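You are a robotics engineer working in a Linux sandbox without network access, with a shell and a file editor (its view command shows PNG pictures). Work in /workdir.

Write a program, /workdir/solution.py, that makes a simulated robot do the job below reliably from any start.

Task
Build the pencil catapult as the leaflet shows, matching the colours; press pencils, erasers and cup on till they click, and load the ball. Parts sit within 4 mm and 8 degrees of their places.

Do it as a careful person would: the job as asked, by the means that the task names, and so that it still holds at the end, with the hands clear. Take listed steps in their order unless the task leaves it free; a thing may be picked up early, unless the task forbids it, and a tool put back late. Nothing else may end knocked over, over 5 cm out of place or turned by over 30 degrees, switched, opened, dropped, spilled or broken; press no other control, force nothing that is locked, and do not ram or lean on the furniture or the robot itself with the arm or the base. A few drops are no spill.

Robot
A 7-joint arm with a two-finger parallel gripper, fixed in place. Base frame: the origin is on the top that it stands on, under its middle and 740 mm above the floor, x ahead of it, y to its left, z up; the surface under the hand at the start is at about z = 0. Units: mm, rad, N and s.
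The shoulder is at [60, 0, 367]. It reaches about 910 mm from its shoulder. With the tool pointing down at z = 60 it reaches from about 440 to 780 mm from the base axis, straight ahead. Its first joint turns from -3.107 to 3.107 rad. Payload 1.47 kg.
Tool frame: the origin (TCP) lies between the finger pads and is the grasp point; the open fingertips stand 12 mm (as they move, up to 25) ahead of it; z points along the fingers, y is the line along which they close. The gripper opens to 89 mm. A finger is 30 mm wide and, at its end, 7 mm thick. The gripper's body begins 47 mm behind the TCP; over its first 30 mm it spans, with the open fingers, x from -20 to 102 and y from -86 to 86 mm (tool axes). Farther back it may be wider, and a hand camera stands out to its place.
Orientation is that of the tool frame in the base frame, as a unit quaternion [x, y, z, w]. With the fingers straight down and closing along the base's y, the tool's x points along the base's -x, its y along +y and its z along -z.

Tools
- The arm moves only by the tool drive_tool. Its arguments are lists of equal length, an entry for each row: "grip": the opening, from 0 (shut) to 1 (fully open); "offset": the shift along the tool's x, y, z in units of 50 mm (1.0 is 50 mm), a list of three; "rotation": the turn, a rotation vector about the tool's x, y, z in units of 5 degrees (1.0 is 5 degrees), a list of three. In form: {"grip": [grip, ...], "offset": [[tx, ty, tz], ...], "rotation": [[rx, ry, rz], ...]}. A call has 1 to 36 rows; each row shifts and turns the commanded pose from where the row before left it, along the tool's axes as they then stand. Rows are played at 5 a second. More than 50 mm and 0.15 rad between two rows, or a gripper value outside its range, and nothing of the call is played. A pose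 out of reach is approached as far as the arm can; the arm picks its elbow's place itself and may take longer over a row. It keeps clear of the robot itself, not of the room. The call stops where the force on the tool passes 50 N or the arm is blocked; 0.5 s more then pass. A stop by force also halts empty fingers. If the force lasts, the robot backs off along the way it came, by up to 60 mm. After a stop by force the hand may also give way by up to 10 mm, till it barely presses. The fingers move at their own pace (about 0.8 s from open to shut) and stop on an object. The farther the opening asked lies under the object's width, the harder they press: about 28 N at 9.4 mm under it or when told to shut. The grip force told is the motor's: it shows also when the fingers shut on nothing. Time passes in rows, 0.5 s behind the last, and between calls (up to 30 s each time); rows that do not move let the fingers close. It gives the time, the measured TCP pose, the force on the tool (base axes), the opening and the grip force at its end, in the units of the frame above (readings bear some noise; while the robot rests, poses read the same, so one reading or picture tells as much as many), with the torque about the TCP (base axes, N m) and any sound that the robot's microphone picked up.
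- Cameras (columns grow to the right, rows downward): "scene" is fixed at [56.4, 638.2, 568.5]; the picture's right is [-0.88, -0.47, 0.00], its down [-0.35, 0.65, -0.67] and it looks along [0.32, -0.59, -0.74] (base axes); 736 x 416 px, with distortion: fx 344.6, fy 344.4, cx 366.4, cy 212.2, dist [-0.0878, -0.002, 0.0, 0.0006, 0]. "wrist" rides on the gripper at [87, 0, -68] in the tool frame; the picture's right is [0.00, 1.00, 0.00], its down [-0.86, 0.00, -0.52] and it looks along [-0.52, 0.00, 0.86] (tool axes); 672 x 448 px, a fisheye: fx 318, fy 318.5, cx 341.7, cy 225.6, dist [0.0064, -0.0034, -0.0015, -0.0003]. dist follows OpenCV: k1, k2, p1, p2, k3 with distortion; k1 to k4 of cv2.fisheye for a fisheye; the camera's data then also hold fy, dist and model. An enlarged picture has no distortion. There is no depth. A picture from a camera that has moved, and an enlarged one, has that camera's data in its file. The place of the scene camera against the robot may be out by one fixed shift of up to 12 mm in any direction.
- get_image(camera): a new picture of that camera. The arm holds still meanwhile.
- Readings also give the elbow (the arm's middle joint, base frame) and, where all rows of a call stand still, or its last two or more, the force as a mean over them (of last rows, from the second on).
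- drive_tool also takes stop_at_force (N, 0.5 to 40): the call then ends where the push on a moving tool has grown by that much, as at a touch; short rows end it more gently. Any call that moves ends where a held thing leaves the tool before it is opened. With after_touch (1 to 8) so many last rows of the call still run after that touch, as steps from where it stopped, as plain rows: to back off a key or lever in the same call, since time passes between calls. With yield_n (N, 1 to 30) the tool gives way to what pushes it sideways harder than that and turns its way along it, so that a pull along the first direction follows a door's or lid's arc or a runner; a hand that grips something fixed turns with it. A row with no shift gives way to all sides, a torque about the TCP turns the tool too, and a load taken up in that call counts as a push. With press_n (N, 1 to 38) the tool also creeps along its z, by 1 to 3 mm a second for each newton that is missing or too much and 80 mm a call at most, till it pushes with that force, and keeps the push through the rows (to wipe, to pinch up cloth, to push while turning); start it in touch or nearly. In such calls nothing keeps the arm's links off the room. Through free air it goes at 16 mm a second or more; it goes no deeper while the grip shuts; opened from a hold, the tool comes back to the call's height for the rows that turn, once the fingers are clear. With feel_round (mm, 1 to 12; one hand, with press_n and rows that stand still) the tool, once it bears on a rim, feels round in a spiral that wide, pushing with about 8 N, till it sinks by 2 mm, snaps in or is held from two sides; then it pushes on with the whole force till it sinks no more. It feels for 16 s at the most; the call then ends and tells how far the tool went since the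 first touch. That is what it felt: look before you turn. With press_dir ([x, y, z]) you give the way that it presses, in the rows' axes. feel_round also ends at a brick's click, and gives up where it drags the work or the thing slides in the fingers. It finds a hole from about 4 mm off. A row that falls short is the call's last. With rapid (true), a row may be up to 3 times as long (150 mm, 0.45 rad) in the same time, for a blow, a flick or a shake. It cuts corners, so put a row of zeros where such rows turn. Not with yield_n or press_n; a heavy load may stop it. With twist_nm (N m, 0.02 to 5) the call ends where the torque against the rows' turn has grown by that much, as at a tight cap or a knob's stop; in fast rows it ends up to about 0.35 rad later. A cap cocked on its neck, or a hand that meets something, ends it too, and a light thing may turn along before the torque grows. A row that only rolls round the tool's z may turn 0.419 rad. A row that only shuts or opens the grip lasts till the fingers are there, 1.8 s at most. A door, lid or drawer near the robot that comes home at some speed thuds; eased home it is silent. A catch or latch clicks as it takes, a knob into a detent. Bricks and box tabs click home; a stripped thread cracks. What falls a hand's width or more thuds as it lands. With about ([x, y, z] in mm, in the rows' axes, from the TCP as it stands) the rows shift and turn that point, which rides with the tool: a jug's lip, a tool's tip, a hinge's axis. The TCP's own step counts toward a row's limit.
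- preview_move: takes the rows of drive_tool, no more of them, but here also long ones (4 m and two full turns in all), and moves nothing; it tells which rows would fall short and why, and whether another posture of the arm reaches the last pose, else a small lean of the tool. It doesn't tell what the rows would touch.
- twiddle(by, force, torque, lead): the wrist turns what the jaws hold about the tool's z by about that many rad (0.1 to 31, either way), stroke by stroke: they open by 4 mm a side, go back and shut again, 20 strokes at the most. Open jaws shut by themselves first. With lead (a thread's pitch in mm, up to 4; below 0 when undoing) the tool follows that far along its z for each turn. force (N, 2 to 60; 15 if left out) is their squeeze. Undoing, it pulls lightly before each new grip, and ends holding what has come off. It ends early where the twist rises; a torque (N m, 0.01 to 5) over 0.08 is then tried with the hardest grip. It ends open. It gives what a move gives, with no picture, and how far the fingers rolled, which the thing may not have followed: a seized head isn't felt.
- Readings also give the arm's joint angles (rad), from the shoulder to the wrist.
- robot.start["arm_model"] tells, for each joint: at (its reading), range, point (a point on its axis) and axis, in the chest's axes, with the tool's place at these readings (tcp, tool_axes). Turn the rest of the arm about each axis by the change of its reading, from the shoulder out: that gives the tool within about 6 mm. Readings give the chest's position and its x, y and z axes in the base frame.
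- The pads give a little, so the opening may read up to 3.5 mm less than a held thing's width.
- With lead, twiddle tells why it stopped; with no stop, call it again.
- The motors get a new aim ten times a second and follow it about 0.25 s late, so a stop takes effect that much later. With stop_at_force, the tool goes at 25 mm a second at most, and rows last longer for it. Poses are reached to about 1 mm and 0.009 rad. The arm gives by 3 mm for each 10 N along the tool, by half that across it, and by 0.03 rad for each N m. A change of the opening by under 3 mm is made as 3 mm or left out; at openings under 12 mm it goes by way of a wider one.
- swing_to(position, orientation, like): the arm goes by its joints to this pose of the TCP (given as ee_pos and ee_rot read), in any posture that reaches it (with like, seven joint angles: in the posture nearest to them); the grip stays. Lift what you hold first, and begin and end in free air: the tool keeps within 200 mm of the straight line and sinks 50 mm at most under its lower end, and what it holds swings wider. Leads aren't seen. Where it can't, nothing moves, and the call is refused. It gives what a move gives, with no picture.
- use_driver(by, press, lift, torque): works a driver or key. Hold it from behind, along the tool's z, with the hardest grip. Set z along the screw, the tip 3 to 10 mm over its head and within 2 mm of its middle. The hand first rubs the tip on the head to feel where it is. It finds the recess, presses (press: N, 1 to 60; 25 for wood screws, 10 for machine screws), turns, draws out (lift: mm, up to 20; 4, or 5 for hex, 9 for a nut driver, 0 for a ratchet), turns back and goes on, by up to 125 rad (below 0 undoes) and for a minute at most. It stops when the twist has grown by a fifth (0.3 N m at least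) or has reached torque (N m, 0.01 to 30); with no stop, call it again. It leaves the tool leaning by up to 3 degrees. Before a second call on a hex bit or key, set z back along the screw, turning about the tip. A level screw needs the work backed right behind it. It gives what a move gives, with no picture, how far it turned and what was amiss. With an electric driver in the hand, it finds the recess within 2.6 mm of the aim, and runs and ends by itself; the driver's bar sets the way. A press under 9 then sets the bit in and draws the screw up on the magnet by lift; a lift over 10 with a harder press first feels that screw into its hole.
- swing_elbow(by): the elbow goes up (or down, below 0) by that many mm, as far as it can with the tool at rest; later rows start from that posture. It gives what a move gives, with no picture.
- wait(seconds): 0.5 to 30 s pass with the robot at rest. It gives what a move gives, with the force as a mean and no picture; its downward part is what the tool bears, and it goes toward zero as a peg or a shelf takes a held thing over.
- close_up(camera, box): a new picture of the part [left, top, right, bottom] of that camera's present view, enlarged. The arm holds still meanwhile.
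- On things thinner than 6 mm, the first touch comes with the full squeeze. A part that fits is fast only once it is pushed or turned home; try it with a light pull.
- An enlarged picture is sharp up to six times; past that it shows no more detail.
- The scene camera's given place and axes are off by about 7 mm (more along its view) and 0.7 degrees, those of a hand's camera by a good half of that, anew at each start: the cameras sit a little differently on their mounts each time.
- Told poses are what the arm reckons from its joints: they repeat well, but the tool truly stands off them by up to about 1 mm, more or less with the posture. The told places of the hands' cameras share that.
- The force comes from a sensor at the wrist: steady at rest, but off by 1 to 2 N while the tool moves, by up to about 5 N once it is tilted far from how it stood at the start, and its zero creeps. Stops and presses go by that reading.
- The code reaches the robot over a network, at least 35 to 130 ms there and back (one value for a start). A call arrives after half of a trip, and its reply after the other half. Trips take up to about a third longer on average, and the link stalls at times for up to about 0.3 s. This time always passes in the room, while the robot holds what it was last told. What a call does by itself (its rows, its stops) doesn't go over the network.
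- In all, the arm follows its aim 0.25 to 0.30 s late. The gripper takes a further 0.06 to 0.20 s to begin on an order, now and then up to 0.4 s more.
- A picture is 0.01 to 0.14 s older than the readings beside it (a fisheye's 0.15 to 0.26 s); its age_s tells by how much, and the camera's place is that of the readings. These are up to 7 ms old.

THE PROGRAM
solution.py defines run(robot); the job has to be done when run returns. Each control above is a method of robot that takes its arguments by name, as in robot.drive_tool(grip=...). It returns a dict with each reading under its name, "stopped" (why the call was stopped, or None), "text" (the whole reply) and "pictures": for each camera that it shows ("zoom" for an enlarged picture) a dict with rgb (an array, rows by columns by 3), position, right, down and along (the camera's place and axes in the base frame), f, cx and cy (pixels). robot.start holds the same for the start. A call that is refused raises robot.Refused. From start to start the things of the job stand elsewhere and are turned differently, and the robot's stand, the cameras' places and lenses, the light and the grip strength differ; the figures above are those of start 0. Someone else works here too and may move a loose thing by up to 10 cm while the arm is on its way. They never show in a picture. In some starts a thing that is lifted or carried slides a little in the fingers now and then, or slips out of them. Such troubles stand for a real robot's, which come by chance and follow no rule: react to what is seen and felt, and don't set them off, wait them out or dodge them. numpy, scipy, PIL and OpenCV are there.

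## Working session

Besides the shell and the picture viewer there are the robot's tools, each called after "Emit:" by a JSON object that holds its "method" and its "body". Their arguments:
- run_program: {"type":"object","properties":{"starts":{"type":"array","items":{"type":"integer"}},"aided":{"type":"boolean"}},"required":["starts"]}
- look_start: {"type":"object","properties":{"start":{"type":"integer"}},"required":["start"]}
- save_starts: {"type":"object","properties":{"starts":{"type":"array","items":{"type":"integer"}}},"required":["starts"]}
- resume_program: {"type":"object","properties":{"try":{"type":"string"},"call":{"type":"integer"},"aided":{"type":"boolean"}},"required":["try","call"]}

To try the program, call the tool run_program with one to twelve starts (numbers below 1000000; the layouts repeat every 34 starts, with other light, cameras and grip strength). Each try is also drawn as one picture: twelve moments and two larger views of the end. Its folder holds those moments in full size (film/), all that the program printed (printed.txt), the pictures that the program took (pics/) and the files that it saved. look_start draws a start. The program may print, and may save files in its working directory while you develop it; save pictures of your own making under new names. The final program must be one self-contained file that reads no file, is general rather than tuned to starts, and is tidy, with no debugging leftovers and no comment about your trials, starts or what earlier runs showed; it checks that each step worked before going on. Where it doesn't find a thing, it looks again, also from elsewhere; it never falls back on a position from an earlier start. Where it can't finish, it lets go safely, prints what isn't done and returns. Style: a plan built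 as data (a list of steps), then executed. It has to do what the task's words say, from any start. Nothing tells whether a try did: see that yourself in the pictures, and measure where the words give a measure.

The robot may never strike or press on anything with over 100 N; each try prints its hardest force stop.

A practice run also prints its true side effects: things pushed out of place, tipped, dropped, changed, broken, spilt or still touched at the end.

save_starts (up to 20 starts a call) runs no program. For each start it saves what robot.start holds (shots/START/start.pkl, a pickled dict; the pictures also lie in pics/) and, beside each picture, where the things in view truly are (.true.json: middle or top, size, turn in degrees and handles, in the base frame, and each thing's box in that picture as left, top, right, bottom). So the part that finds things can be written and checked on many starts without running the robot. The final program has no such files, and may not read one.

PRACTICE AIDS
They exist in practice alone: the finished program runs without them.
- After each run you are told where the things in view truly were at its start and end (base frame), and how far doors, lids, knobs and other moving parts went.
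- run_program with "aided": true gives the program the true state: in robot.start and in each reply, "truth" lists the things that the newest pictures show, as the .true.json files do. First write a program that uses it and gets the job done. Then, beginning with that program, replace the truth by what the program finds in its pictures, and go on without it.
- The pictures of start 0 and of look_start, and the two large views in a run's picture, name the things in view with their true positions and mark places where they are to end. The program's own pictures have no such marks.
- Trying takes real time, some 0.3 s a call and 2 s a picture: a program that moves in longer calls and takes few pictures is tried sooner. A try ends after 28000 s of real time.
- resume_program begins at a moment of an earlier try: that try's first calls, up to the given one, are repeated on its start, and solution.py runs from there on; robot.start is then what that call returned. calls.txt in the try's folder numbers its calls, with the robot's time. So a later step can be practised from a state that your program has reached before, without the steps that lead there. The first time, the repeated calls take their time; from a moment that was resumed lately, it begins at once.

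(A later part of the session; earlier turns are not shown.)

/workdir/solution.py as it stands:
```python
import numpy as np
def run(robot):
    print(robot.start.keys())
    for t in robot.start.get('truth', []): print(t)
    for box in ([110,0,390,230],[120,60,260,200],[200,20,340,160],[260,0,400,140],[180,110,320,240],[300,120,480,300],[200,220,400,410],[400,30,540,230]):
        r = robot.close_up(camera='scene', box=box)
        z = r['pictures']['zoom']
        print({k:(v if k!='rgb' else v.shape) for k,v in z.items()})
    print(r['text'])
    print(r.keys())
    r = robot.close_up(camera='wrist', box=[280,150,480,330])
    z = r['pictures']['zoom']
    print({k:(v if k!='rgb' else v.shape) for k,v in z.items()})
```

View /workdir/tmp/s1.png

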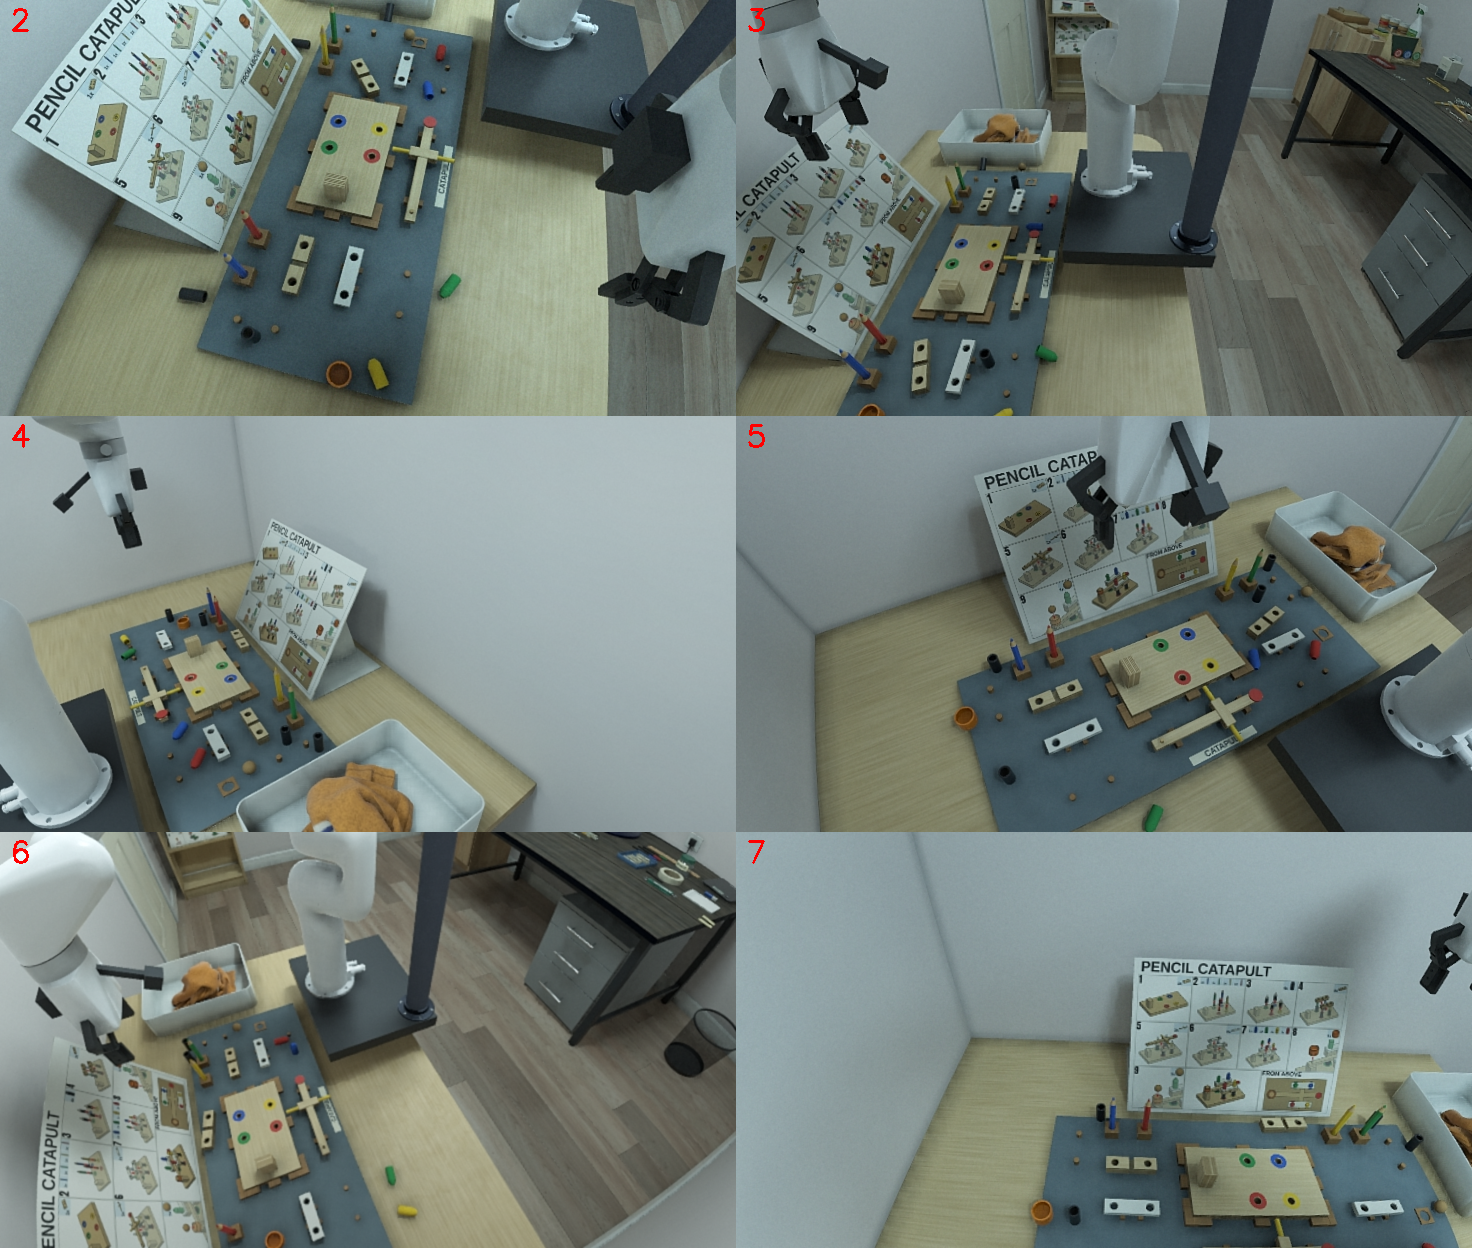

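View /workdir/tmp/s2.png

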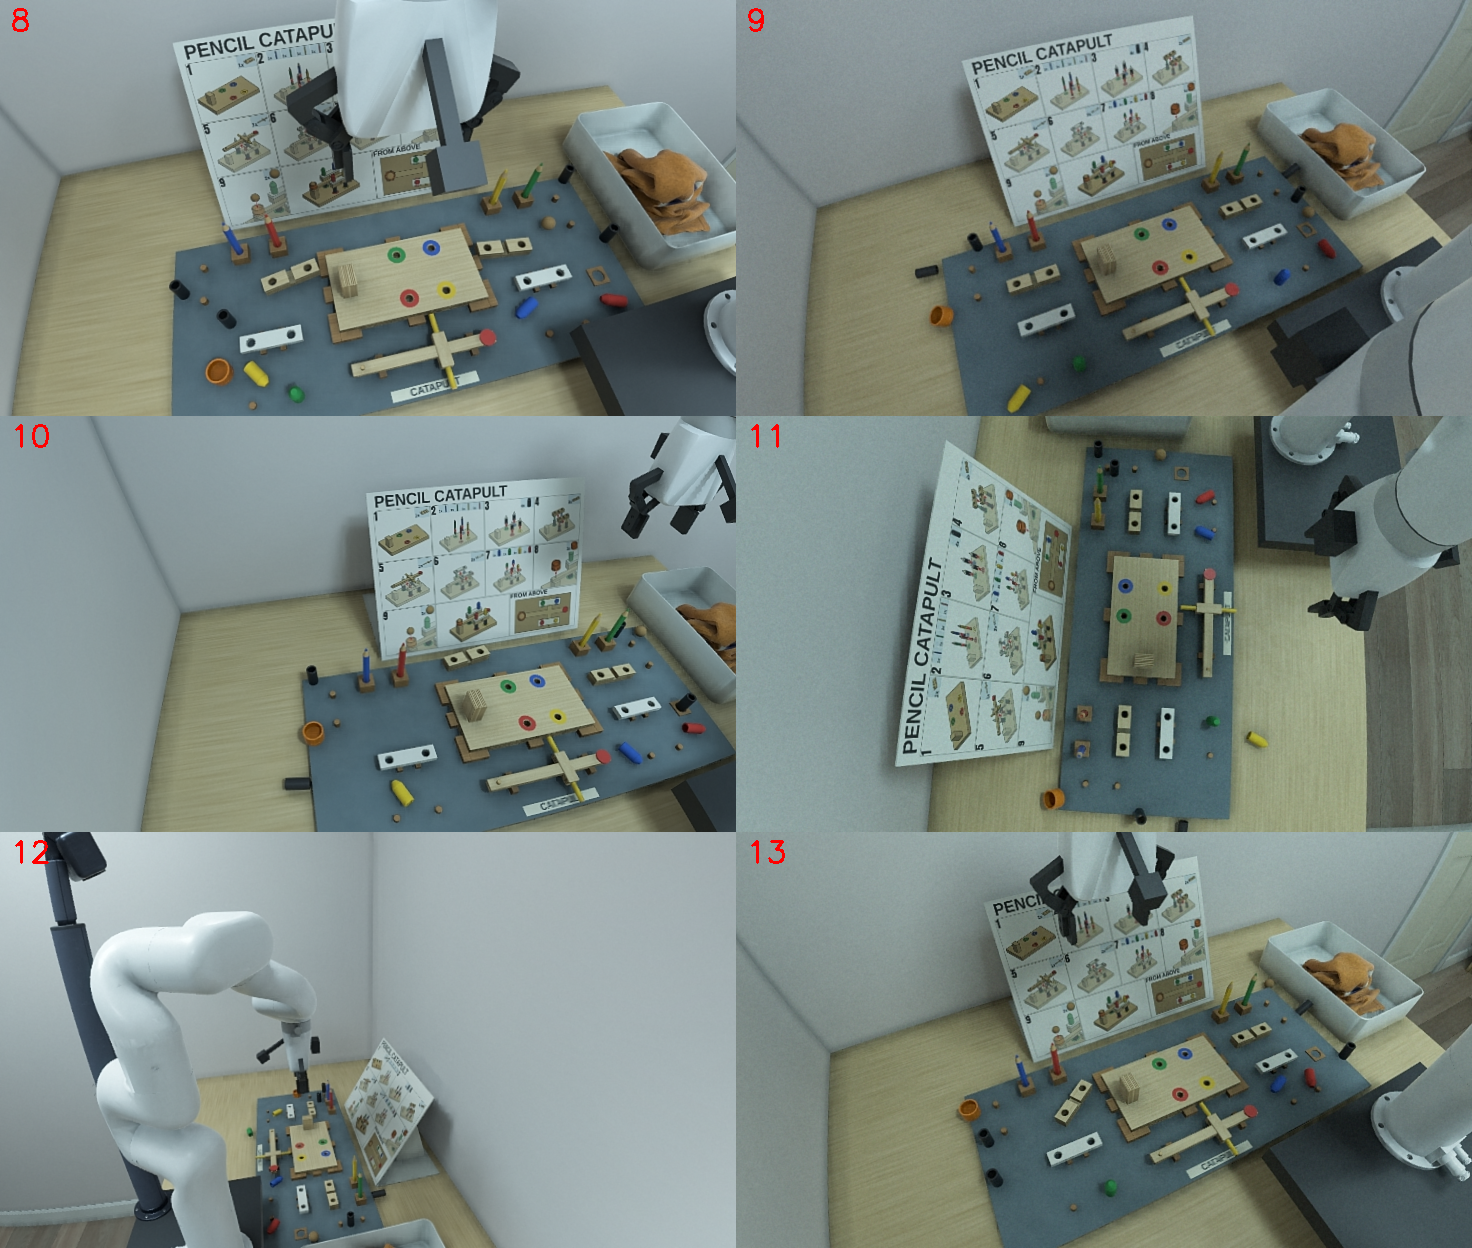

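```bash
cd /workdir; cat > tmp/tab.py <<'EOF'
import json,collections
rows=collections.defaultdict(list)
for i in range(20):
    seen={}
    for c in ('scene','wrist'):
        for t in json.load(open(f'shots/{i}/pics/000_{c}.true.json'))['things']:
            seen[(t['name'],tuple(t['centre']))]=t
    k=[t for t in seen.values() if t['name']=='throwing arm']
    for t in seen.values():
        rows[t['name']].append((i,t))
for n,l in rows.items():
    print(n,l[0][1]['size'])
    by=collections.defaultdict(list)
    for i,t in l: by[i].append('(%d %d %d y%d t%d)'%(*t['centre'],t['yaw'],t['tilt']))
    print('; '.join(f'{i}:'+''.join(v) for i,v in by.items()))
EOF
python3 tmp/tab.py
```

```text
black spacer tube [17.0, 17.0, 36.0]
0:(402 741 29 y-25 t0)(271 56 29 y95 t0)(461 143 29 y-24 t0)(245 617 29 y-145 t0); 1:(268 711 29 y-116 t0)(324 80 29 y150 t0)(373 60 29 y-113 t0)(290 755 18 y-36 t0); 2:(497 578 8 y96 t90)(502 51 8 y92 t90)(345 -70 21 y176 t48)(389 611 29 y158 t0); 3:(320 575 8 y-2 t90)(417 -169 22 y-65 t51)(302 -77 29 y63 t0)(243 388 29 y-90 t0); 4:(324 560 29 y-57 t0)(394 -25 29 y-15 t0)(434 -74 29 y12 t0)(396 480 29 y144 t0); 5:(456 524 29 y-172 t0)(453 -70 29 y17 t0)(392 9 29 y178 t0)(266 559 29 y-157 t0); 6:(260 671 8 y63 t90)(458 35 29 y-128 t0)(457 -9 29 y-28 t0)(325 586 29 y167 t0); 7:(461 507 29 y65 t0)(461 -39 29 y30 t0)(406 -100 29 y-30 t0)(264 538 29 y-116 t0); 8:(333 728 29 y-172 t0)(406 57 29 y-176 t0)(277 47 29 y176 t0)(273 659 29 y-126 t0); 9:(448 674 8 y-7 t90)(397 -69 22 y-72 t50)(336 -33 29 y-68 t0)(462 578 29 y-146 t0); 10:(456 675 29 y50 t0)(452 62 29 y-62 t0)(268 45 29 y-110 t0)(279 716 8 y172 t90); 11:(322 691 29 y-4 t0)(438 12 29 y-76 t0)(403 53 29 y-175 t0)(245 720 8 y-67 t90); 12:(374 730 29 y77 t0)(432 171 8 y-90 t90)(338 93 29 y78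 t0)(345 661 29 y-118 t0); 13:(356 574 29 y35 t0)(239 -104 29 y43 t0)(371 -120 22 y-130 t47)(287 578 29 y80 t0); 14:(423 524 29 y106 t0)(366 -149 29 y139 t0)(448 -107 29 y58 t0)(453 489 29 y-148 t0); 15:(860 227 8 y-59 t90)(358 -270 29 y117 t0)(216 -173 22 y-54 t49)(817 122 8 y50 t90); 16:(398 624 29 y85 t0)(456 112 29 y-157 t0)(315 106 29 y66 t0)(249 733 29 y10 t0); 17:(435 549 29 y-116 t0)(462 -57 29 y167 t0)(278 -98 29 y-31 t0)(329 613 8 y179 t90); 18:(341 615 8 y-100 t90)(256 -120 21 y36 t44)(454 -37 29 y111 t0)(387 567 29 y-52 t0); 19:(362 483 29 y57 t0)(312 -42 29 y75 t0)(366 -90 29 y164 t0)(322 474 29 y-85 t0)
notched bearing block [86.0, 22.0, 18.0]
0:(370 608 20 y74 t0)(345 213 20 y68 t0); 1:(384 345 20 y103 t0)(308 190 20 y-90 t0); 2:(358 500 20 y-90 t0)(350 125 20 y-54 t0); 3:(350 405 20 y-70 t0)(358 -10 20 y-90 t0); 4:(444 331 20 y-94 t0)(358 40 20 y-90 t0); 5:(358 450 20 y-90 t0)(333 38 20 y104 t0); 6:(441 245 20 y78 t0)(358 90 20 y-90 t0); 7:(358 450 20 y-90 t0)(452 154 20 y93 t0); 8:(323 562 20 y-79 t0)(296 228 20 y83 t0); 9:(358 500 20 y-90 t0)(358 90 20 y-90 t0); 10:(448 393 20 y-81 t0)(358 140 20 y-90 t0); 11:(358 550 20 y-90 t0)(358 140 20 y-90 t0); 12:(308 600 20 y-90 t0)(308 190 20 y-90 t0); 13:(364 419 20 y-54 t0)(358 40 20 y-90 t0); 14:(358 400 20 y-90 t0)(326 9 20 y101 t0); 15:(677 171 20 y-135 t0)(617 -2 20 y-159 t0); 16:(358 600 20 y-90 t0)(344 205 20 y103 t0); 17:(383 420 20 y70 t0)(445 145 20 y69 t0); 18:(358 450 20 y-90 t0)(358 40 20 y-90 t0); 19:(455 347 20 y101 t0)(371 37 20 y-91 t0)
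white keeper bar [86.0, 22.0, 9.0]
0:(283 600 24 y-90 t0)(283 190 24 y-90 t0); 1:(233 600 24 y-90 t0)(233 190 24 y-90 t0); 2:(283 500 24 y-90 t0)(283 90 24 y-90 t0); 3:(283 400 24 y-90 t0)(283 -10 24 y-90 t0); 4:(283 450 24 y-90 t0)(283 40 24 y-90 t0); 5:(283 450 24 y-90 t0)(283 40 24 y-90 t0); 6:(283 500 24 y-90 t0)(283 90 24 y-90 t0); 7:(283 450 24 y-90 t0)(283 40 24 y-90 t0); 8:(233 600 24 y-90 t0)(233 190 24 y-90 t0); 9:(283 500 24 y-90 t0)(283 90 24 y-90 t0); 10:(283 550 24 y-90 t0)(283 140 24 y-90 t0); 11:(283 550 24 y-90 t0)(283 140 24 y-90 t0); 12:(233 600 24 y-90 t0)(233 190 24 y-90 t0); 13:(283 450 24 y-90 t0)(283 40 24 y-90 t0); 14:(283 400 24 y-90 t0)(283 -10 24 y-90 t0); 15:(624 224 24 y-135 t0)(334 -66 24 y-135 t0); 16:(283 600 24 y-90 t0)(283 190 24 y-90 t0); 17:(283 450 24 y-90 t0)(283 40 24 y-90 t0); 18:(283 450 24 y-90 t0)(283 40 24 y-90 t0); 19:(283 450 24 y-90 t0)(283 40 24 y-90 t0)
throwing arm [199.0, 104.0, 18.0]
0:(216 399 30 y-90 t0); 1:(166 400 30 y-90 t0); 2:(216 300 30 y-90 t0); 3:(216 200 30 y-90 t0); 4:(216 250 30 y-90 t0); 5:(216 250 30 y-90 t0); 6:(216 299 30 y-90 t0); 7:(216 250 30 y-90 t0); 8:(166 400 30 y-90 t0); 9:(216 300 30 y-90 t0); 10:(216 350 30 y-90 t0); 11:(216 350 30 y-90 t0); 12:(166 400 30 y-90 t0); 13:(216 249 30 y-90 t0); 14:(216 200 30 y-90 t0); 15:(435 130 30 y-135 t0); 16:(216 400 30 y-90 t0); 17:(216 250 30 y-90 t0); 18:(216 250 30 y-90 t0); 19:(216 250 30 y-90 t0)
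cork ball [23.0, 22.0, 22.0]
0:(312 88 22 y-179 t0); 1:(229 52 22 y-170 t0); 2:(291 -12 22 y59 t0); 3:(308 -176 11 y-179 t90); 4:(311 -47 22 y-18 t0); 5:(359 -92 22 y-58 t0); 6:(327 -20 22 y-152 t0); 7:(277 -89 22 y52 t67); 8:(322 135 22 y117 t0); 9:(296 -28 22 y147 t0); 10:(441 8 22 y-162 t0); 11:(313 12 22 y-38 t0); 12:(246 73 22 y104 t0); 13:(472 -113 11 y49 t38); 14:(280 -167 11 y103 t38); 15:(308 -213 22 y55 t0); 16:(378 47 22 y-64 t0); 17:(328 -52 22 y-143 t0); 18:(383 -62 22 y-173 t0); 19:(307 -117 11 y-14 t68)
red jumbo pencil [11.0, 11.0, 104.0]
0:(428 575 63 y-90 t0); 1:(378 575 63 y-90 t0); 2:(428 475 63 y-90 t0); 3:(428 375 63 y-90 t0); 4:(428 425 63 y-90 t0); 5:(428 425 63 y-90 t0); 6:(428 475 63 y-90 t0); 7:(428 425 63 y-90 t0); 8:(378 575 63 y-90 t0); 9:(428 475 63 y-90 t0); 10:(428 525 63 y-90 t0); 11:(428 525 63 y-90 t0); 12:(378 575 63 y-90 t0); 13:(428 425 63 y-90 t0); 14:(428 375 63 y-90 t0); 15:(709 104 63 y-135 t0); 16:(428 575 63 y-90 t0); 17:(428 425 63 y-90 t0); 18:(428 425 63 y-90 t0); 19:(428 425 63 y-90 t0)
red cap eraser [16.0, 16.0, 37.0]
0:(196 182 19 y151 t90); 1:(210 120 19 y172 t90); 2:(222 24 19 y89 t90); 3:(194 -22 19 y-97 t90); 4:(242 26 19 y-131 t90); 5:(243 -6 19 y131 t90); 6:(226 70 19 y175 t90); 7:(203 -32 19 y41 t90); 8:(174 98 19 y68 t90); 9:(216 -7 19 y176 t90); 10:(224 54 19 y-109 t90); 11:(223 99 19 y33 t90); 12:(155 124 19 y-124 t90); 13:(226 4 19 y144 t90); 14:(241 -128 19 y-36 t90); 15:(256 -47 19 y23 t90); 16:(219 66 19 y-174 t90); 17:(221 -31 19 y-53 t90); 18:(213 -39 19 y-84 t90); 19:(258 -92 19 y-69 t90)
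yellow jumbo pencil [11.0, 11.0, 104.0]
0:(428 215 63 y-90 t0); 1:(378 215 63 y-90 t0); 2:(428 115 63 y-90 t0); 3:(428 15 63 y-90 t0); 4:(428 65 63 y-90 t0); 5:(428 65 63 y-90 t0); 6:(428 115 63 y-90 t0); 7:(428 65 63 y-90 t0); 8:(378 215 63 y-90 t0); 9:(428 115 63 y-90 t0); 10:(428 165 63 y-90 t0); 11:(428 165 63 y-90 t0); 12:(378 215 63 y-90 t0); 13:(428 65 63 y-90 t0); 14:(428 15 63 y-90 t0); 15:(455 -151 63 y-135 t0); 16:(428 215 63 y-90 t0); 17:(428 65 63 y-90 t0); 18:(428 65 63 y-90 t0); 19:(428 65 63 y-90 t0)
yellow cap eraser [16.0, 16.0, 37.0]
0:(211 676 19 y-98 t90); 1:(66 676 8 y179 t90); 2:(215 617 19 y-54 t90); 3:(202 472 19 y-140 t90); 4:(196 525 19 y99 t90); 5:(132 505 8 y46 t90); 6:(109 561 8 y147 t90); 7:(171 516 19 y-25 t90); 8:(189 624 19 y-143 t90); 9:(190 571 19 y126 t90); 10:(236 571 19 y23 t90); 11:(115 556 8 y153 t90); 12:(188 615 19 y34 t90); 13:(107 464 8 y-74 t90); 14:(242 462 19 y158 t90); 15:(649 333 19 y-98 t90); 16:(125 656 8 y112 t90); 17:(129 543 8 y91 t90); 18:(224 504 19 y99 t90); 19:(195 544 19 y12 t90)
green jumbo pencil [11.0, 11.0, 104.0]
0:(428 155 63 y-90 t0); 1:(378 155 63 y-90 t0); 2:(428 55 63 y-90 t0); 3:(428 -45 63 y-90 t0); 4:(428 5 63 y-90 t0); 5:(428 5 63 y-90 t0); 6:(428 55 63 y-90 t0); 7:(428 5 63 y-90 t0); 8:(378 155 63 y-90 t0); 9:(428 55 63 y-90 t0); 10:(428 105 63 y-90 t0); 11:(428 105 63 y-90 t0); 12:(378 155 63 y-90 t0); 13:(428 5 63 y-90 t0); 14:(428 -45 63 y-90 t0); 15:(412 -193 63 y-135 t0); 16:(428 155 63 y-90 t0); 17:(428 5 63 y-90 t0); 18:(428 5 63 y-90 t0); 19:(428 5 63 y-90 t0)
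green cap eraser [16.0, 16.0, 37.0]
0:(205 552 19 y-15 t90); 1:(116 586 19 y168 t90); 2:(140 478 8 y153 t90); 3:(151 367 13 y-180 t121); 4:(195 448 19 y33 t90); 5:(129 395 8 y127 t90); 6:(110 486 8 y77 t90); 7:(149 436 8 y163 t90); 8:(153 575 30 y-90 t0); 9:(203 475 30 y-90 t0); 10:(145 547 8 y99 t90); 11:(203 525 30 y-90 t0); 12:(90 538 8 y102 t90); 13:(203 425 30 y-90 t0); 14:(124 392 8 y-92 t90); 15:(566 273 19 y143 t90); 16:(168 539 19 y-9 t90); 17:(105 440 8 y159 t90); 18:(133 428 8 y-63 t90); 19:(202 398 19 y159 t90)
```

```bash
cd /workdir
cat > tmp/lib0.py <<'EOF'
import numpy as np, time
from scipy.spatial.transform import Rotation as Rot
def down(yaw_deg):
    a=np.radians(yaw_deg); x=np.array([np.cos(a),np.sin(a),0]); z=np.array([0,0,-1.])
    return np.column_stack([x,np.cross(z,x),z])
class A:
    def __init__(s,robot):
        s.r=robot; s.take(robot.start); s.grip=1.0
    def take(s,r):
        s.last=r; s.p=np.array(r['ee_pos']); s.R=Rot.from_quat(r['ee_rot']).as_matrix(); return r
    def rows(s,p,R,step=40,ang=0.13,p0=None,R0=None):
        p0=s.p if p0 is None else p0; R0=s.R if R0 is None else R0
        rv=Rot.from_matrix(R0.T@R).as_rotvec()
        n=max(1,int(np.ceil(np.linalg.norm(p-p0)/step)),int(np.ceil(np.linalg.norm(rv)/ang)))
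        off=[];rot=[]
        for k in range(n):
            Rk=R0@Rot.from_rotvec(rv*k/n).as_matrix()
            off.append((Rk.T@(p-p0)/n/50).tolist()); rot.append((np.degrees(rv)/n/5).tolist())
        return off,rot
    def go(s,p,R=None,grip=None,step=40,**kw):
        R=s.R if R is None else R; p=np.array(p,float)
        if grip is not None: s.grip=grip
        off,rot=s.rows(p,R,step)
        t=time.time()
        r=s.take(s.r.drive_tool(grip=[s.grip]*len(off),offset=off,rotation=rot,**kw))
        print('go',p.round(1),'err',(s.p-p).round(1),np.degrees(Rot.from_matrix(s.R@R.T).as_rotvec()).round(2),'F',r['contact_force'],'op',r['opening'],r['stopped'],'q',r['joint angles'],'t',r['clock'],round(time.time()-t,1),list(r.get('pictures',{})))
        return r
    def prev(s,p,R):
        off,rot=s.rows(np.array(p,float),R,1000,10)
        return s.r.preview_move(grip=[s.grip]*len(off),offset=off,rotation=rot)
EOF
cat tmp/lib0.py > solution.py; cat >> solution.py <<'EOF'
def run(robot):
    a=A(robot)
    r=a.go([340,200,220],down(180)); print(r['text'])
    robot.get_image(camera='wrist')
    for p in ([300,0,40],[250,0,40],[200,0,40],[194,-22,35],[155,124,35],[174,98,35],[100,400,25],[860,227,25],[402,741,50]):
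        for yaw in (180,90,0,-90):
            print(p,yaw,a.prev(p,down(yaw))['text'])
    Rt=down(180)@Rot.from_rotvec([0,-0.45,0]).as_matrix()
    a.go([300,230,300],Rt)
    robot.get_image(camera='wrist')
    for box in ([150,60,350,260],[330,60,530,260],[150,180,350,380],[330,180,530,380]):
        r=robot.close_up(camera='wrist',box=box)
EOF
```

```text
(no output)
```

Emit:
{"method": "run_program", "body": {"starts": [5]}}

```text
start 5: the program ran to its end; ended at 5 s after 44 calls; force stops 0; side effects: none; picture: runs/004_start5/film.png
truly, at the start (base frame, mm): black spacer tube middle [456.0, 524.0, 29.0], turned -172.0 degrees; black spacer tube middle [453.0, -70.0, 29.0], turned 17.0 degrees; black spacer tube middle [392.0, 9.0, 29.0], turned 178.0 degrees; black spacer tube middle [266.0, 559.0, 29.0], turned -157.0 degrees; notched bearing block middle [358.0, 450.0, 20.0], turned -90.0 degrees; white keeper bar middle [283.0, 450.0, 24.0], turned -90.0 degrees; notched bearing block middle [333.0, 38.0, 20.0], turned 104.0 degrees; white keeper bar middle [283.0, 40.0, 24.0], turned -90.0 degrees; throwing arm middle [216.0, 250.0, 30.0], turned -90.0 degrees; cork ball middle [359.0, -92.0, 22.0], turned -58.0 degrees; red jumbo pencil middle [428.0, 425.0, 63.0], turned -90.0 degrees; red cap eraser middle [243.0, -6.0, 19.0], turned 131.0 degrees; yellow jumbo pencil middle [428.0, 65.0, 63.0], turned -90.0 degrees; yellow cap eraser middle [132.0, 505.0, 8.0], turned 46.0 degrees; green jumbo pencil middle [428.0, 5.0, 63.0], turned -90.0 degrees; green cap eraser middle [129.0, 395.0, 8.0], turned 127.0 degrees
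truly, at the end (base frame, mm): black spacer tube middle [456.0, 524.0, 29.0], turned -172.0 degrees; black spacer tube middle [453.0, -70.0, 29.0], turned 17.0 degrees; black spacer tube middle [392.0, 9.0, 29.0], turned 178.0 degrees; black spacer tube middle [266.0, 559.0, 29.0], turned -157.0 degrees; notched bearing block middle [358.0, 450.0, 20.0], turned -90.0 degrees; white keeper bar middle [283.0, 450.0, 24.0], turned -90.0 degrees; notched bearing block middle [333.0, 38.0, 20.0], turned 104.0 degrees; white keeper bar middle [283.0, 40.0, 24.0], turned -90.0 degrees; throwing arm middle [216.0, 250.0, 30.0], turned -90.0 degrees; cork ball middle [359.0, -92.0, 22.0], turned -58.0 degrees; red jumbo pencil middle [428.0, 425.0, 63.0], turned -90.0 degrees; red cap eraser middle [243.0, -6.0, 19.0], turned 131.0 degrees; yellow jumbo pencil middle [428.0, 65.0, 63.0], turned -90.0 degrees; yellow cap eraser middle [132.0, 505.0, 8.0], turned 46.0 degrees; green jumbo pencil middle [428.0, 5.0, 63.0], turned -90.0 degrees; green cap eraser middle [129.0, 395.0, 8.0], turned 127.0 degrees
the last pose from here; it does with the tool turned by [-0.192, 0.192, 0.0] rad about the base axes)
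[155, 124, 35] -90 would fall short: row 1 (row 1: the arm would meet the robot's body; short by 61.0 mm and 0.349 rad; no clear posture reaches the last pose from here)
[174, 98, 35] 180 would fall short: row 1 (row 1: the arm would meet the robot's body; short by 11.0 mm and 0.0 rad; no clear posture reaches the last pose from here; it does with the tool turned by [-0.192, 0.192, 0.0] rad about the base axes)
[174, 98, 35] 90 would fall short: row 1 (row 1: the arm would meet the robot's body; short by 47.0 mm and 0.262 rad; no clear posture reaches the last pose from here)
[174, 98, 35] 0 every row is in reach
[174, 98, 35] -90 would fall short: row 1 (row 1: joint 7 at its end (1 is at the shoulder); short by 54.0 mm and 0.314 rad; no clear posture reaches the last pose from here)
[100, 400, 25] 180 every row is in reach
[100, 400, 25] 90 every row is in reach
[100, 400, 25] 0 every row is in reach
[100, 400, 25] -90 every row is in reach
[860, 227, 25] 180 would fall short: row 1 (row 1: the arm is stretched; short by 121.0 mm and 0.0 rad; no clear posture reaches the last pose from here)
[860, 227, 25] 90 would fall short: row 1 (row 1: the arm is stretched; short by 121.0 mm and 0.332 rad; no clear posture reaches the last pose from here)
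[860, 227, 25] 0 would fall short: row 1 (row 1: the arm is stretched; short by 121.0 mm and 0.681 rad; no clear posture reaches the last pose from here)
[860, 227, 25] -90 would fall short: row 1 (row 1: joint 7 at its end (1 is at the shoulder); short by 238.0 mm and 0.681 rad; no clear posture reaches the last pose from here)
[402, 741, 50] 180 would fall short: row 1 (row 1: the arm is stretched; short by 103.0 mm and 0.0 rad; no clear posture reaches the last pose from here)
[402, 741, 50] 90 would fall short: row 1 (row 1: the arm is stretched; short by 103.0 mm and 0.279 rad; no clear posture reaches the last pose from here)
[402, 741, 50] 0 would fall short: row 1 (row 1: the arm is stretched; short by 103.0 mm and 0.559 rad; no clear posture reaches the last pose from here)
[402, 741, 50] -90 would fall short: row 1 (row 1: joint 7 at its end (1 is at the shoulder); short by 112.0 mm and 0.314 rad; no clear posture reaches the last pose from here)
go [300. 230. 300.] err [ 0.6  0.1 -0.9] [-0.11 -0.34 -0.03] F [0.1, 0.5, 0.2] op 88.8 None q [0.621, -0.693, 0.328, 2.815, -0.225, 0.721, -2.084] t 4.8 0.6 []
```

```bash
cd /workdir; head -42 runs/004_start5/printed.txt | cut -c1-260; ls runs/004_start5/pics; head -5 runs/004_start5/calls.txt | cut -c1-200
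```

```text
go [340. 200. 220.] err [-0.6 -0.6  0.1] [ 0.11 -0.   -0.11] F [0.2, -0.2, -0.3] op 88.8 None q [0.616, -0.257, 0.003, 2.646, 0.003, 0.752, -2.524] t 1.4 0.8 []
clock: 1.4
ee_pos: [339.4, 199.4, 220.1]
ee_rot: [0.001, 1.0, 0.001, 0.0]
contact_force: [0.2, -0.2, -0.3]
torque: [0.03, 0.02, 0.0]
opening: 88.8
gripper_force: 0.1
joint angles: [0.616, -0.257, 0.003, 2.646, 0.003, 0.752, -2.524]
elbow: [40.9, -14.1, 664.0]
joints allow a turn about the tool's z of: [5.934, -0.524]
chest position: [-0.1, -0.0, 367.1]
chest axes: [[1.0, 0.0, 0.0], [0.0, 1.0, 0.0], [0.0, 0.0, 1.0]]
[300, 0, 40] 180 every row is in reach
[300, 0, 40] 90 every row is in reach
[300, 0, 40] 0 every row is in reach
[300, 0, 40] -90 would fall short: row 1 (row 1: joint 7 at its end (1 is at the shoulder); short by 80.0 mm and 0.471 rad; another posture of the arm reaches the last pose)
[250, 0, 40] 180 would fall short: row 1 (row 1: the arm would meet the robot's body; short by 6.0 mm and 0.0 rad; no clear posture reaches the last pose from here; it does with the tool turned by [-0.192, 0.192, 0.0] rad about the base axes)
[250, 0, 40] 90 every row is in reach
[250, 0, 40] 0 every row is in reach
[250, 0, 40] -90 would fall short: row 1 (row 1: joint 7 at its end (1 is at the shoulder); short by 83.0 mm and 0.471 rad; another posture of the arm reaches the last pose)
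[200, 0, 40] 180 would fall short: row 1 (row 1: the arm would meet the robot's body; short by 81.0 mm and 0.0 rad; no clear posture reaches the last pose from here; it does with the tool turned by [0.0, 0.524, 0.0] rad about the base axes)
[200, 0, 40] 90 would fall short: row 1 (row 1: the arm would meet the robot's body; short by 55.0 mm and 0.279 rad; no clear posture reaches the last pose from here; it does with the tool turned by [0.0, 0.524, 0.0] rad about the base axes)
[200, 0, 40] 0 every row is in reach
[200, 0, 40] -90 would fall short: row 1 (row 1: joint 7 at its end (1 is at the shoulder); short by 88.0 mm and 0.471 rad; no clear posture reaches the last pose from here; it does with the tool turned by [-0.367, 0.367, 0.0] rad about the base axes)
[194, -22, 35] 180 would fall short: row 1 (row 1: the arm would meet the robot's body; short by 88.0 mm and 0.0 rad; no clear posture reaches the last pose from here; it does with the tool turned by [0.0, 0.524, 0.0] rad about the base axes)
[194, -22, 35] 90 would fall short: row 1 (row 1: the arm would meet the robot's body; short by 71.0 mm and 0.332 rad; no clear posture reaches the last pose from here; it does with the tool turned by [0.0, 0.524, 0.0] rad about the base axes)
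[194, -22, 35] 0 would fall short: row 1 (row 1: the arm would meet the robot's body; short by 13.0 mm and 0.122 rad; no clear posture reaches the last pose from here; it does with the tool turned by [0.262, 0.0, 0.0] rad about the base axes)
[194, -22, 35] -90 would fall short: row 1 (row 1: joint 7 at its end (1 is at the shoulder); short by 105.0 mm and 0.524 rad; no clear posture reaches the last pose from here; it does with the tool turned by [0.0, 0.524, 0.0] rad about the base axes)
[155, 124, 35] 180 would fall short: row 1 (row 1: the arm would meet the robot's body; short by 17.0 mm and 0.0 rad; no clear posture reaches the last pose from here; it does with the tool turned by [0.0, 0.262, 0.0] rad about the base axes)
[155, 124, 35] 90 would fall short: row 1 (row 1: the arm would meet the robot's body; short by 63.0 mm and 0.349 rad; no clear posture reaches the last pose from here)
[155, 124, 35] 0 would fall short: row 1 (row 1: the arm would meet the robot's body; short by 15.0 mm and 0.175 rad; no clear posture reaches the last pose from here; it does with the tool turned by [-0.192, 0.192, 0.0] rad about the base axes)
[155, 124, 35] -90 would fall short: row 1 (row 1: the arm would meet the robot's body; short by 61.0 mm and 0.349 rad; no clear posture reaches the last pose from here)
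[174, 98, 35] 180 would fall short: row 1 (row 1: the arm would meet the robot's body; short by 11.0 mm and 0.0 rad; no clear posture reaches the last pose from here; it does with the tool turned by [-0.192, 0.192, 0.0] rad about the base axes)
[174, 98, 35] 90 would fall short: row 1 (row 1: the arm would meet the robot's body; short by 47.0 mm and 0.262 rad; no clear posture reaches the last pose from here)
[174, 98, 35] 0 every row is in reach
[174, 98, 35] -90 would fall short: row 1 (row 1: joint 7 at its end (1 is at the shoulder); short by 54.0 mm and 0.314 rad; no clear posture reaches the last pose from here)
[100, 400, 25] 180 every row is in reach
[100, 400, 25] 90 every row is in reach
[100, 400, 25] 0 every row is in reach
[100, 400, 25] -90 every row is in reach
[860, 227, 25] 180 would fall short: row 1 (row 1: the arm is stretched; short by 121.0 mm and 0.0 rad; no clear posture reaches the last pose from here)
000_scene.json
000_scene.png
000_wrist.json
000_wrist.png
002_wrist.json
002_wrist.png
040_wrist.json
040_wrist.png
041_zoom.json
041_zoom.png
042_zoom.json
042_zoom.png
043_zoom.json
043_zoom.png
045_zoom.json
045_zoom.png
1 1.4 s drive_tool
2 1.4 s get_image
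3 1.5 s preview_move
4 1.6 s preview_move
5 1.6 s preview_move
```

View /workdir/runs/004_start5/pics/002_wrist.png

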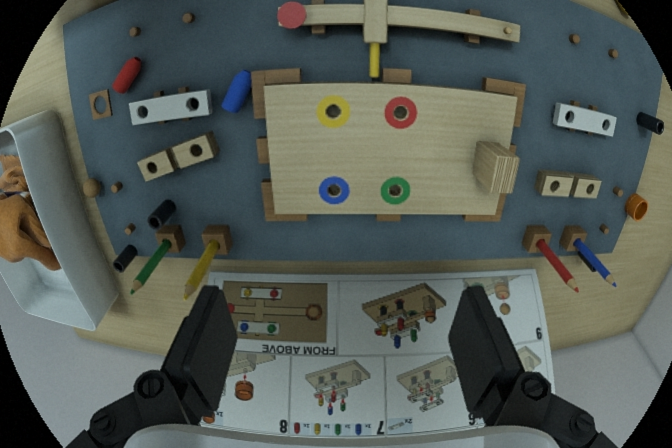

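View /workdir/runs/004_start5/pics/040_wrist.png

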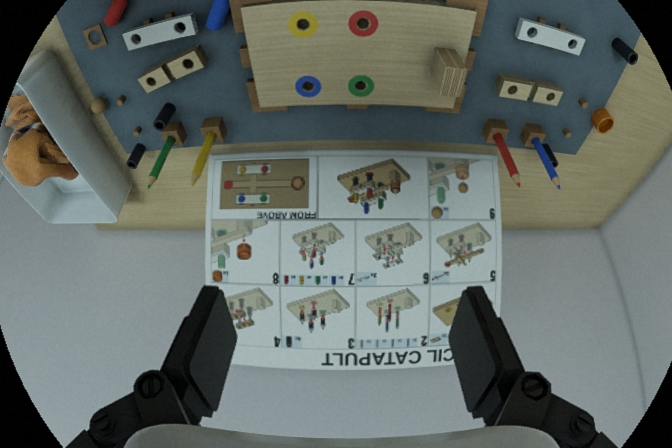

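```bash
cd /workdir; cat >> tmp/lib0.py <<'EOF'
import cv2
def proj(pic,P):
    d=np.atleast_2d(np.array(P,float))-pic['position']
    x=d@pic['right'];y=d@pic['down'];z=d@pic['along']
    if pic.get('model')=='fisheye':
        r=np.hypot(x,y)+1e-9; th=np.arctan2(r,z); k=pic['dist']
        td=th*(1+k[0]*th**2+k[1]*th**4+k[2]*th**6+k[3]*th**8)
        return np.c_[pic['cx']+pic['f']*td*x/r,pic['cy']+pic['fy']*td*y/r]
    x=x/z;y=y/z
    if 'dist' in pic:
        k=pic['dist'];r2=x*x+y*y;s=1+k[0]*r2+k[1]*r2**2+k[4]*r2**3
        x,y=x*s+2*k[2]*x*y+k[3]*(r2+2*x*x),y*s+k[2]*(r2+2*y*y)+2*k[3]*x*y
    return np.c_[pic['cx']+pic['f']*x,pic['cy']+pic.get('fy',pic['f'])*y]
def zoom(robot,pic,P,half,name,cam='wrist',flip=False):
    u,v=proj(pic,P)[0]
    r=robot.close_up(camera=cam,box=[int(u-half),int(v-half),int(u+half),int(v+half)])
    z=r['pictures']['zoom']; im=z['rgb'][:,:,::-1]
    cv2.imwrite(name+'.png',im[::-1,::-1] if flip else im)
    return z
EOF
cat tmp/lib0.py > solution.py; cat >> solution.py <<'EOF'
def run(robot):
    a=A(robot)
    Rt=down(180)@Rot.from_rotvec([0,-0.2,0]).as_matrix()
    a.go([400,245,330],Rt)
    Rt=down(180)@Rot.from_rotvec([0,-0.62,0]).as_matrix()
    a.go([450,245,345],Rt)
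    pic=robot.get_image(camera='wrist')['pictures']['wrist']
    for k,box in enumerate(([150,0,350,150],[330,0,530,150],[150,120,350,270],[330,120,530,270])):
        r=robot.close_up(camera='wrist',box=box)
        cv2.imwrite(f'leaf{k}.png',r['pictures']['zoom']['rgb'][::-1,::-1,::-1])
    a.go([300,245,250],down(180))
    a.go([240,245,130],down(180))
    pic=robot.get_image(camera='wrist')['pictures']['wrist']
    zoom(robot,pic,[216,330,30],60,'armend')
    zoom(robot,pic,[216,210,30],100,'armmid')
    zoom(robot,pic,[320,230,25],100,'base')
    a.go([300,440,130],down(180))
    pic=robot.get_image(camera='wrist')['pictures']['wrist']
    zoom(robot,pic,[283,450,25],80,'keeper')
    zoom(robot,pic,[358,450,25],70,'block')
    a.go([330,440,150],down(180))
    pic=robot.get_image(camera='wrist')['pictures']['wrist']
    zoom(robot,pic,[428,455,60],70,'pencil')
    a.go([380,570,130],down(180))
    pic=robot.get_image(camera='wrist')['pictures']['wrist']
    zoom(robot,pic,[390,570,20],60,'cup')
    a.go([132,505,130],down(180))
    a.go([152,525,90],down(226))
    pic=robot.get_image(camera='wrist')['pictures']['wrist']
    zoom(robot,pic,[132,505,8],60,'eraser')
EOF
```

```text
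(no output)
```

Emit:
{"method": "run_program", "body": {"starts": [5]}}

```text
start 5: the program ran to its end; ended at 15 s after 27 calls; force stops 0; side effects: none; picture: runs/005_start5/film.png
truly, at the start (base frame, mm): black spacer tube middle [456.0, 524.0, 29.0], turned -172.0 degrees; black spacer tube middle [453.0, -70.0, 29.0], turned 17.0 degrees; black spacer tube middle [392.0, 9.0, 29.0], turned 178.0 degrees; black spacer tube middle [266.0, 559.0, 29.0], turned -157.0 degrees; notched bearing block middle [358.0, 450.0, 20.0], turned -90.0 degrees; white keeper bar middle [283.0, 450.0, 24.0], turned -90.0 degrees; notched bearing block middle [333.0, 38.0, 20.0], turned 104.0 degrees; white keeper bar middle [283.0, 40.0, 24.0], turned -90.0 degrees; throwing arm middle [216.0, 250.0, 30.0], turned -90.0 degrees; cork ball middle [359.0, -92.0, 22.0], turned -58.0 degrees; red jumbo pencil middle [428.0, 425.0, 63.0], turned -90.0 degrees; red cap eraser middle [243.0, -6.0, 19.0], turned 131.0 degrees; yellow jumbo pencil middle [428.0, 65.0, 63.0], turned -90.0 degrees; yellow cap eraser middle [132.0, 505.0, 8.0], turned 46.0 degrees; green jumbo pencil middle [428.0, 5.0, 63.0], turned -90.0 degrees; green cap eraser middle [129.0, 395.0, 8.0], turned 127.0 degrees
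truly, at the end (base frame, mm): black spacer tube middle [456.0, 524.0, 29.0], turned -172.0 degrees; black spacer tube middle [266.0, 559.0, 29.0], turned -157.0 degrees; notched bearing block middle [358.0, 450.0, 20.0], turned -90.0 degrees; white keeper bar middle [283.0, 450.0, 24.0], turned -90.0 degrees; notched bearing block middle [333.0, 38.0, 20.0], turned 104.0 degrees; white keeper bar middle [283.0, 40.0, 24.0], turned -90.0 degrees; throwing arm middle [216.0, 250.0, 30.0], turned -90.0 degrees; red jumbo pencil middle [428.0, 425.0, 63.0], turned -90.0 degrees; red cap eraser middle [243.0, -6.0, 19.0], turned 131.0 degrees; yellow cap eraser middle [132.0, 505.0, 8.0], turned 46.0 degrees; green cap eraser middle [129.0, 395.0, 8.0], turned 127.0 degrees; blue jumbo pencil middle [428.0, 485.0, 63.0], turned -90.0 degrees; blue cap eraser middle [276.0, 110.0, 19.0], turned 149.0 degrees; orange throwing cup middle [381.0, 594.0, 22.0], turned 67.0 degrees; catapult kit board middle [313.0, 245.0, 16.0], turned -90.0 degrees; catapult base middle [333.0, 245.0, 42.0], turned -90.0 degrees
go [400. 245. 330.] err [-0.5 -0.4 -0.1] [0.   0.21 0.  ] F [0.2, 0.3, 0.4] op 88.8 None q [0.621, -0.279, 0.054, 2.367, -0.136, 0.904, -2.389] t 1.0 0.5 []
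go [450. 245. 345.] err [0.4 0.2 0.4] [-0.26 -0.11 -0.32] F [0.3, 0.7, 0.6] op 88.8 None q [0.452, -0.325, 0.201, 2.503, -0.63, 0.538, -2.002] t 2.6 0.6 []
go [300. 245. 250.] err [-0.1 -0.3  0.4] [ 0.11 -0.23  0.23] F [0.1, 0.2, 0.3] op 88.8 None q [0.752, -0.328, 0.042, 2.609, 0.016, 0.857, -2.363] t 4.5 0.7 []
go [240. 245. 130.] err [-0.4 -0.1 -0.8] [-0.11  0.46  0.11] F [0.7, 0.1, 0.0] op 88.8 None q [0.812, -0.089, 0.133, 2.838, 0.044, 0.398, -2.241] t 5.9 0.6 []
go [300. 440. 130.] err [0.3 0.4 1.6] [ 0.11 -0.23  0.11] F [0.1, -0.1, -0.1] op 88.8 None q [0.895, 0.419, 0.178, 2.119, -0.129, 0.613, -1.979] t 8.1 0.9 []
go [330. 440. 150.] err [-0.9 -0.1  0. ] [ 0.23 -0.23  0.23] F [-0.4, 0.0, -0.5] op 88.8 None q [0.846, 0.412, 0.182, 2.059, -0.117, 0.674, -2.04] t 9.2 0.4 []
go [380. 570. 130.] err [ 1.2 -0.8 -0.2] [-0.11  0.11 -0.34] F [0.0, 0.4, -0.4] op 88.8 None q [0.953, 0.869, 0.147, 1.342, -0.138, 0.944, -2.007] t 10.7 0.6 []
go [132. 505. 130.] err [0.8 0.1 0.2] [ 0.11 -0.   -0.34] F [0.2, 0.0, -0.4] op 88.8 None q [1.232, 0.447, 0.199, 2.08, -0.145, 0.627, -1.607] t 13.1 1.0 []
go [152. 525.  90.] err [-0.6  0.5 -0.3] [-0.21 -0.09  0.52] F [0.0, -0.3, -0.3] op 88.8 None q [1.072, 0.623, 0.337, 1.965, -0.347, 0.613, -2.318] t 15.1 1.1 []
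```

```bash
cd /workdir; ls runs/005_start5; cat > tmp/mont.py <<'EOF'
import sys,cv2,numpy as np
out=sys.argv[1]; cols=int(sys.argv[2]); W=int(sys.argv[3]); ims=[]
for f in sys.argv[4:]:
    im=cv2.imread(f); s=W/im.shape[1]; im=cv2.resize(im,None,fx=s,fy=s,interpolation=cv2.INTER_AREA if s<1 else cv2.INTER_CUBIC)
    im=im[:,:W]; 
    if im.shape[1]<W: im=np.pad(im,((0,0),(0,W-im.shape[1]),(0,0)))
    cv2.putText(im,f.split('/')[-1][:-4],(4,14),0,0.5,(0,255,255),1); ims.append(im)
H=max(i.shape[0] for i in ims); ims=[np.pad(i,((0,H-i.shape[0]),(0,0),(0,0))) for i in ims]
while len(ims)%cols: ims.append(ims[0]*0)
cv2.imwrite(out,np.vstack([np.hstack(ims[k:k+cols]) for k in range(0,len(ims),cols)]))
EOF
cd runs/005_start5; python3 ../../tmp/mont.py ../../tmp/m.png 2 672 leaf3.png leaf2.png leaf1.png leaf0.png; python3 ../../tmp/mont.py ../../tmp/m2.png 4 400 armend.png armmid.png base.png keeper.png block.png pencil.png cup.png eraser.png
```

```text
armend.png
armmid.png
base.png
block.png
calls.txt
cup.png
eraser.png
film
film.png
keeper.png
leaf0.png
leaf1.png
leaf2.png
leaf3.png
pencil.png
pics
printed.txt
solution.py
```

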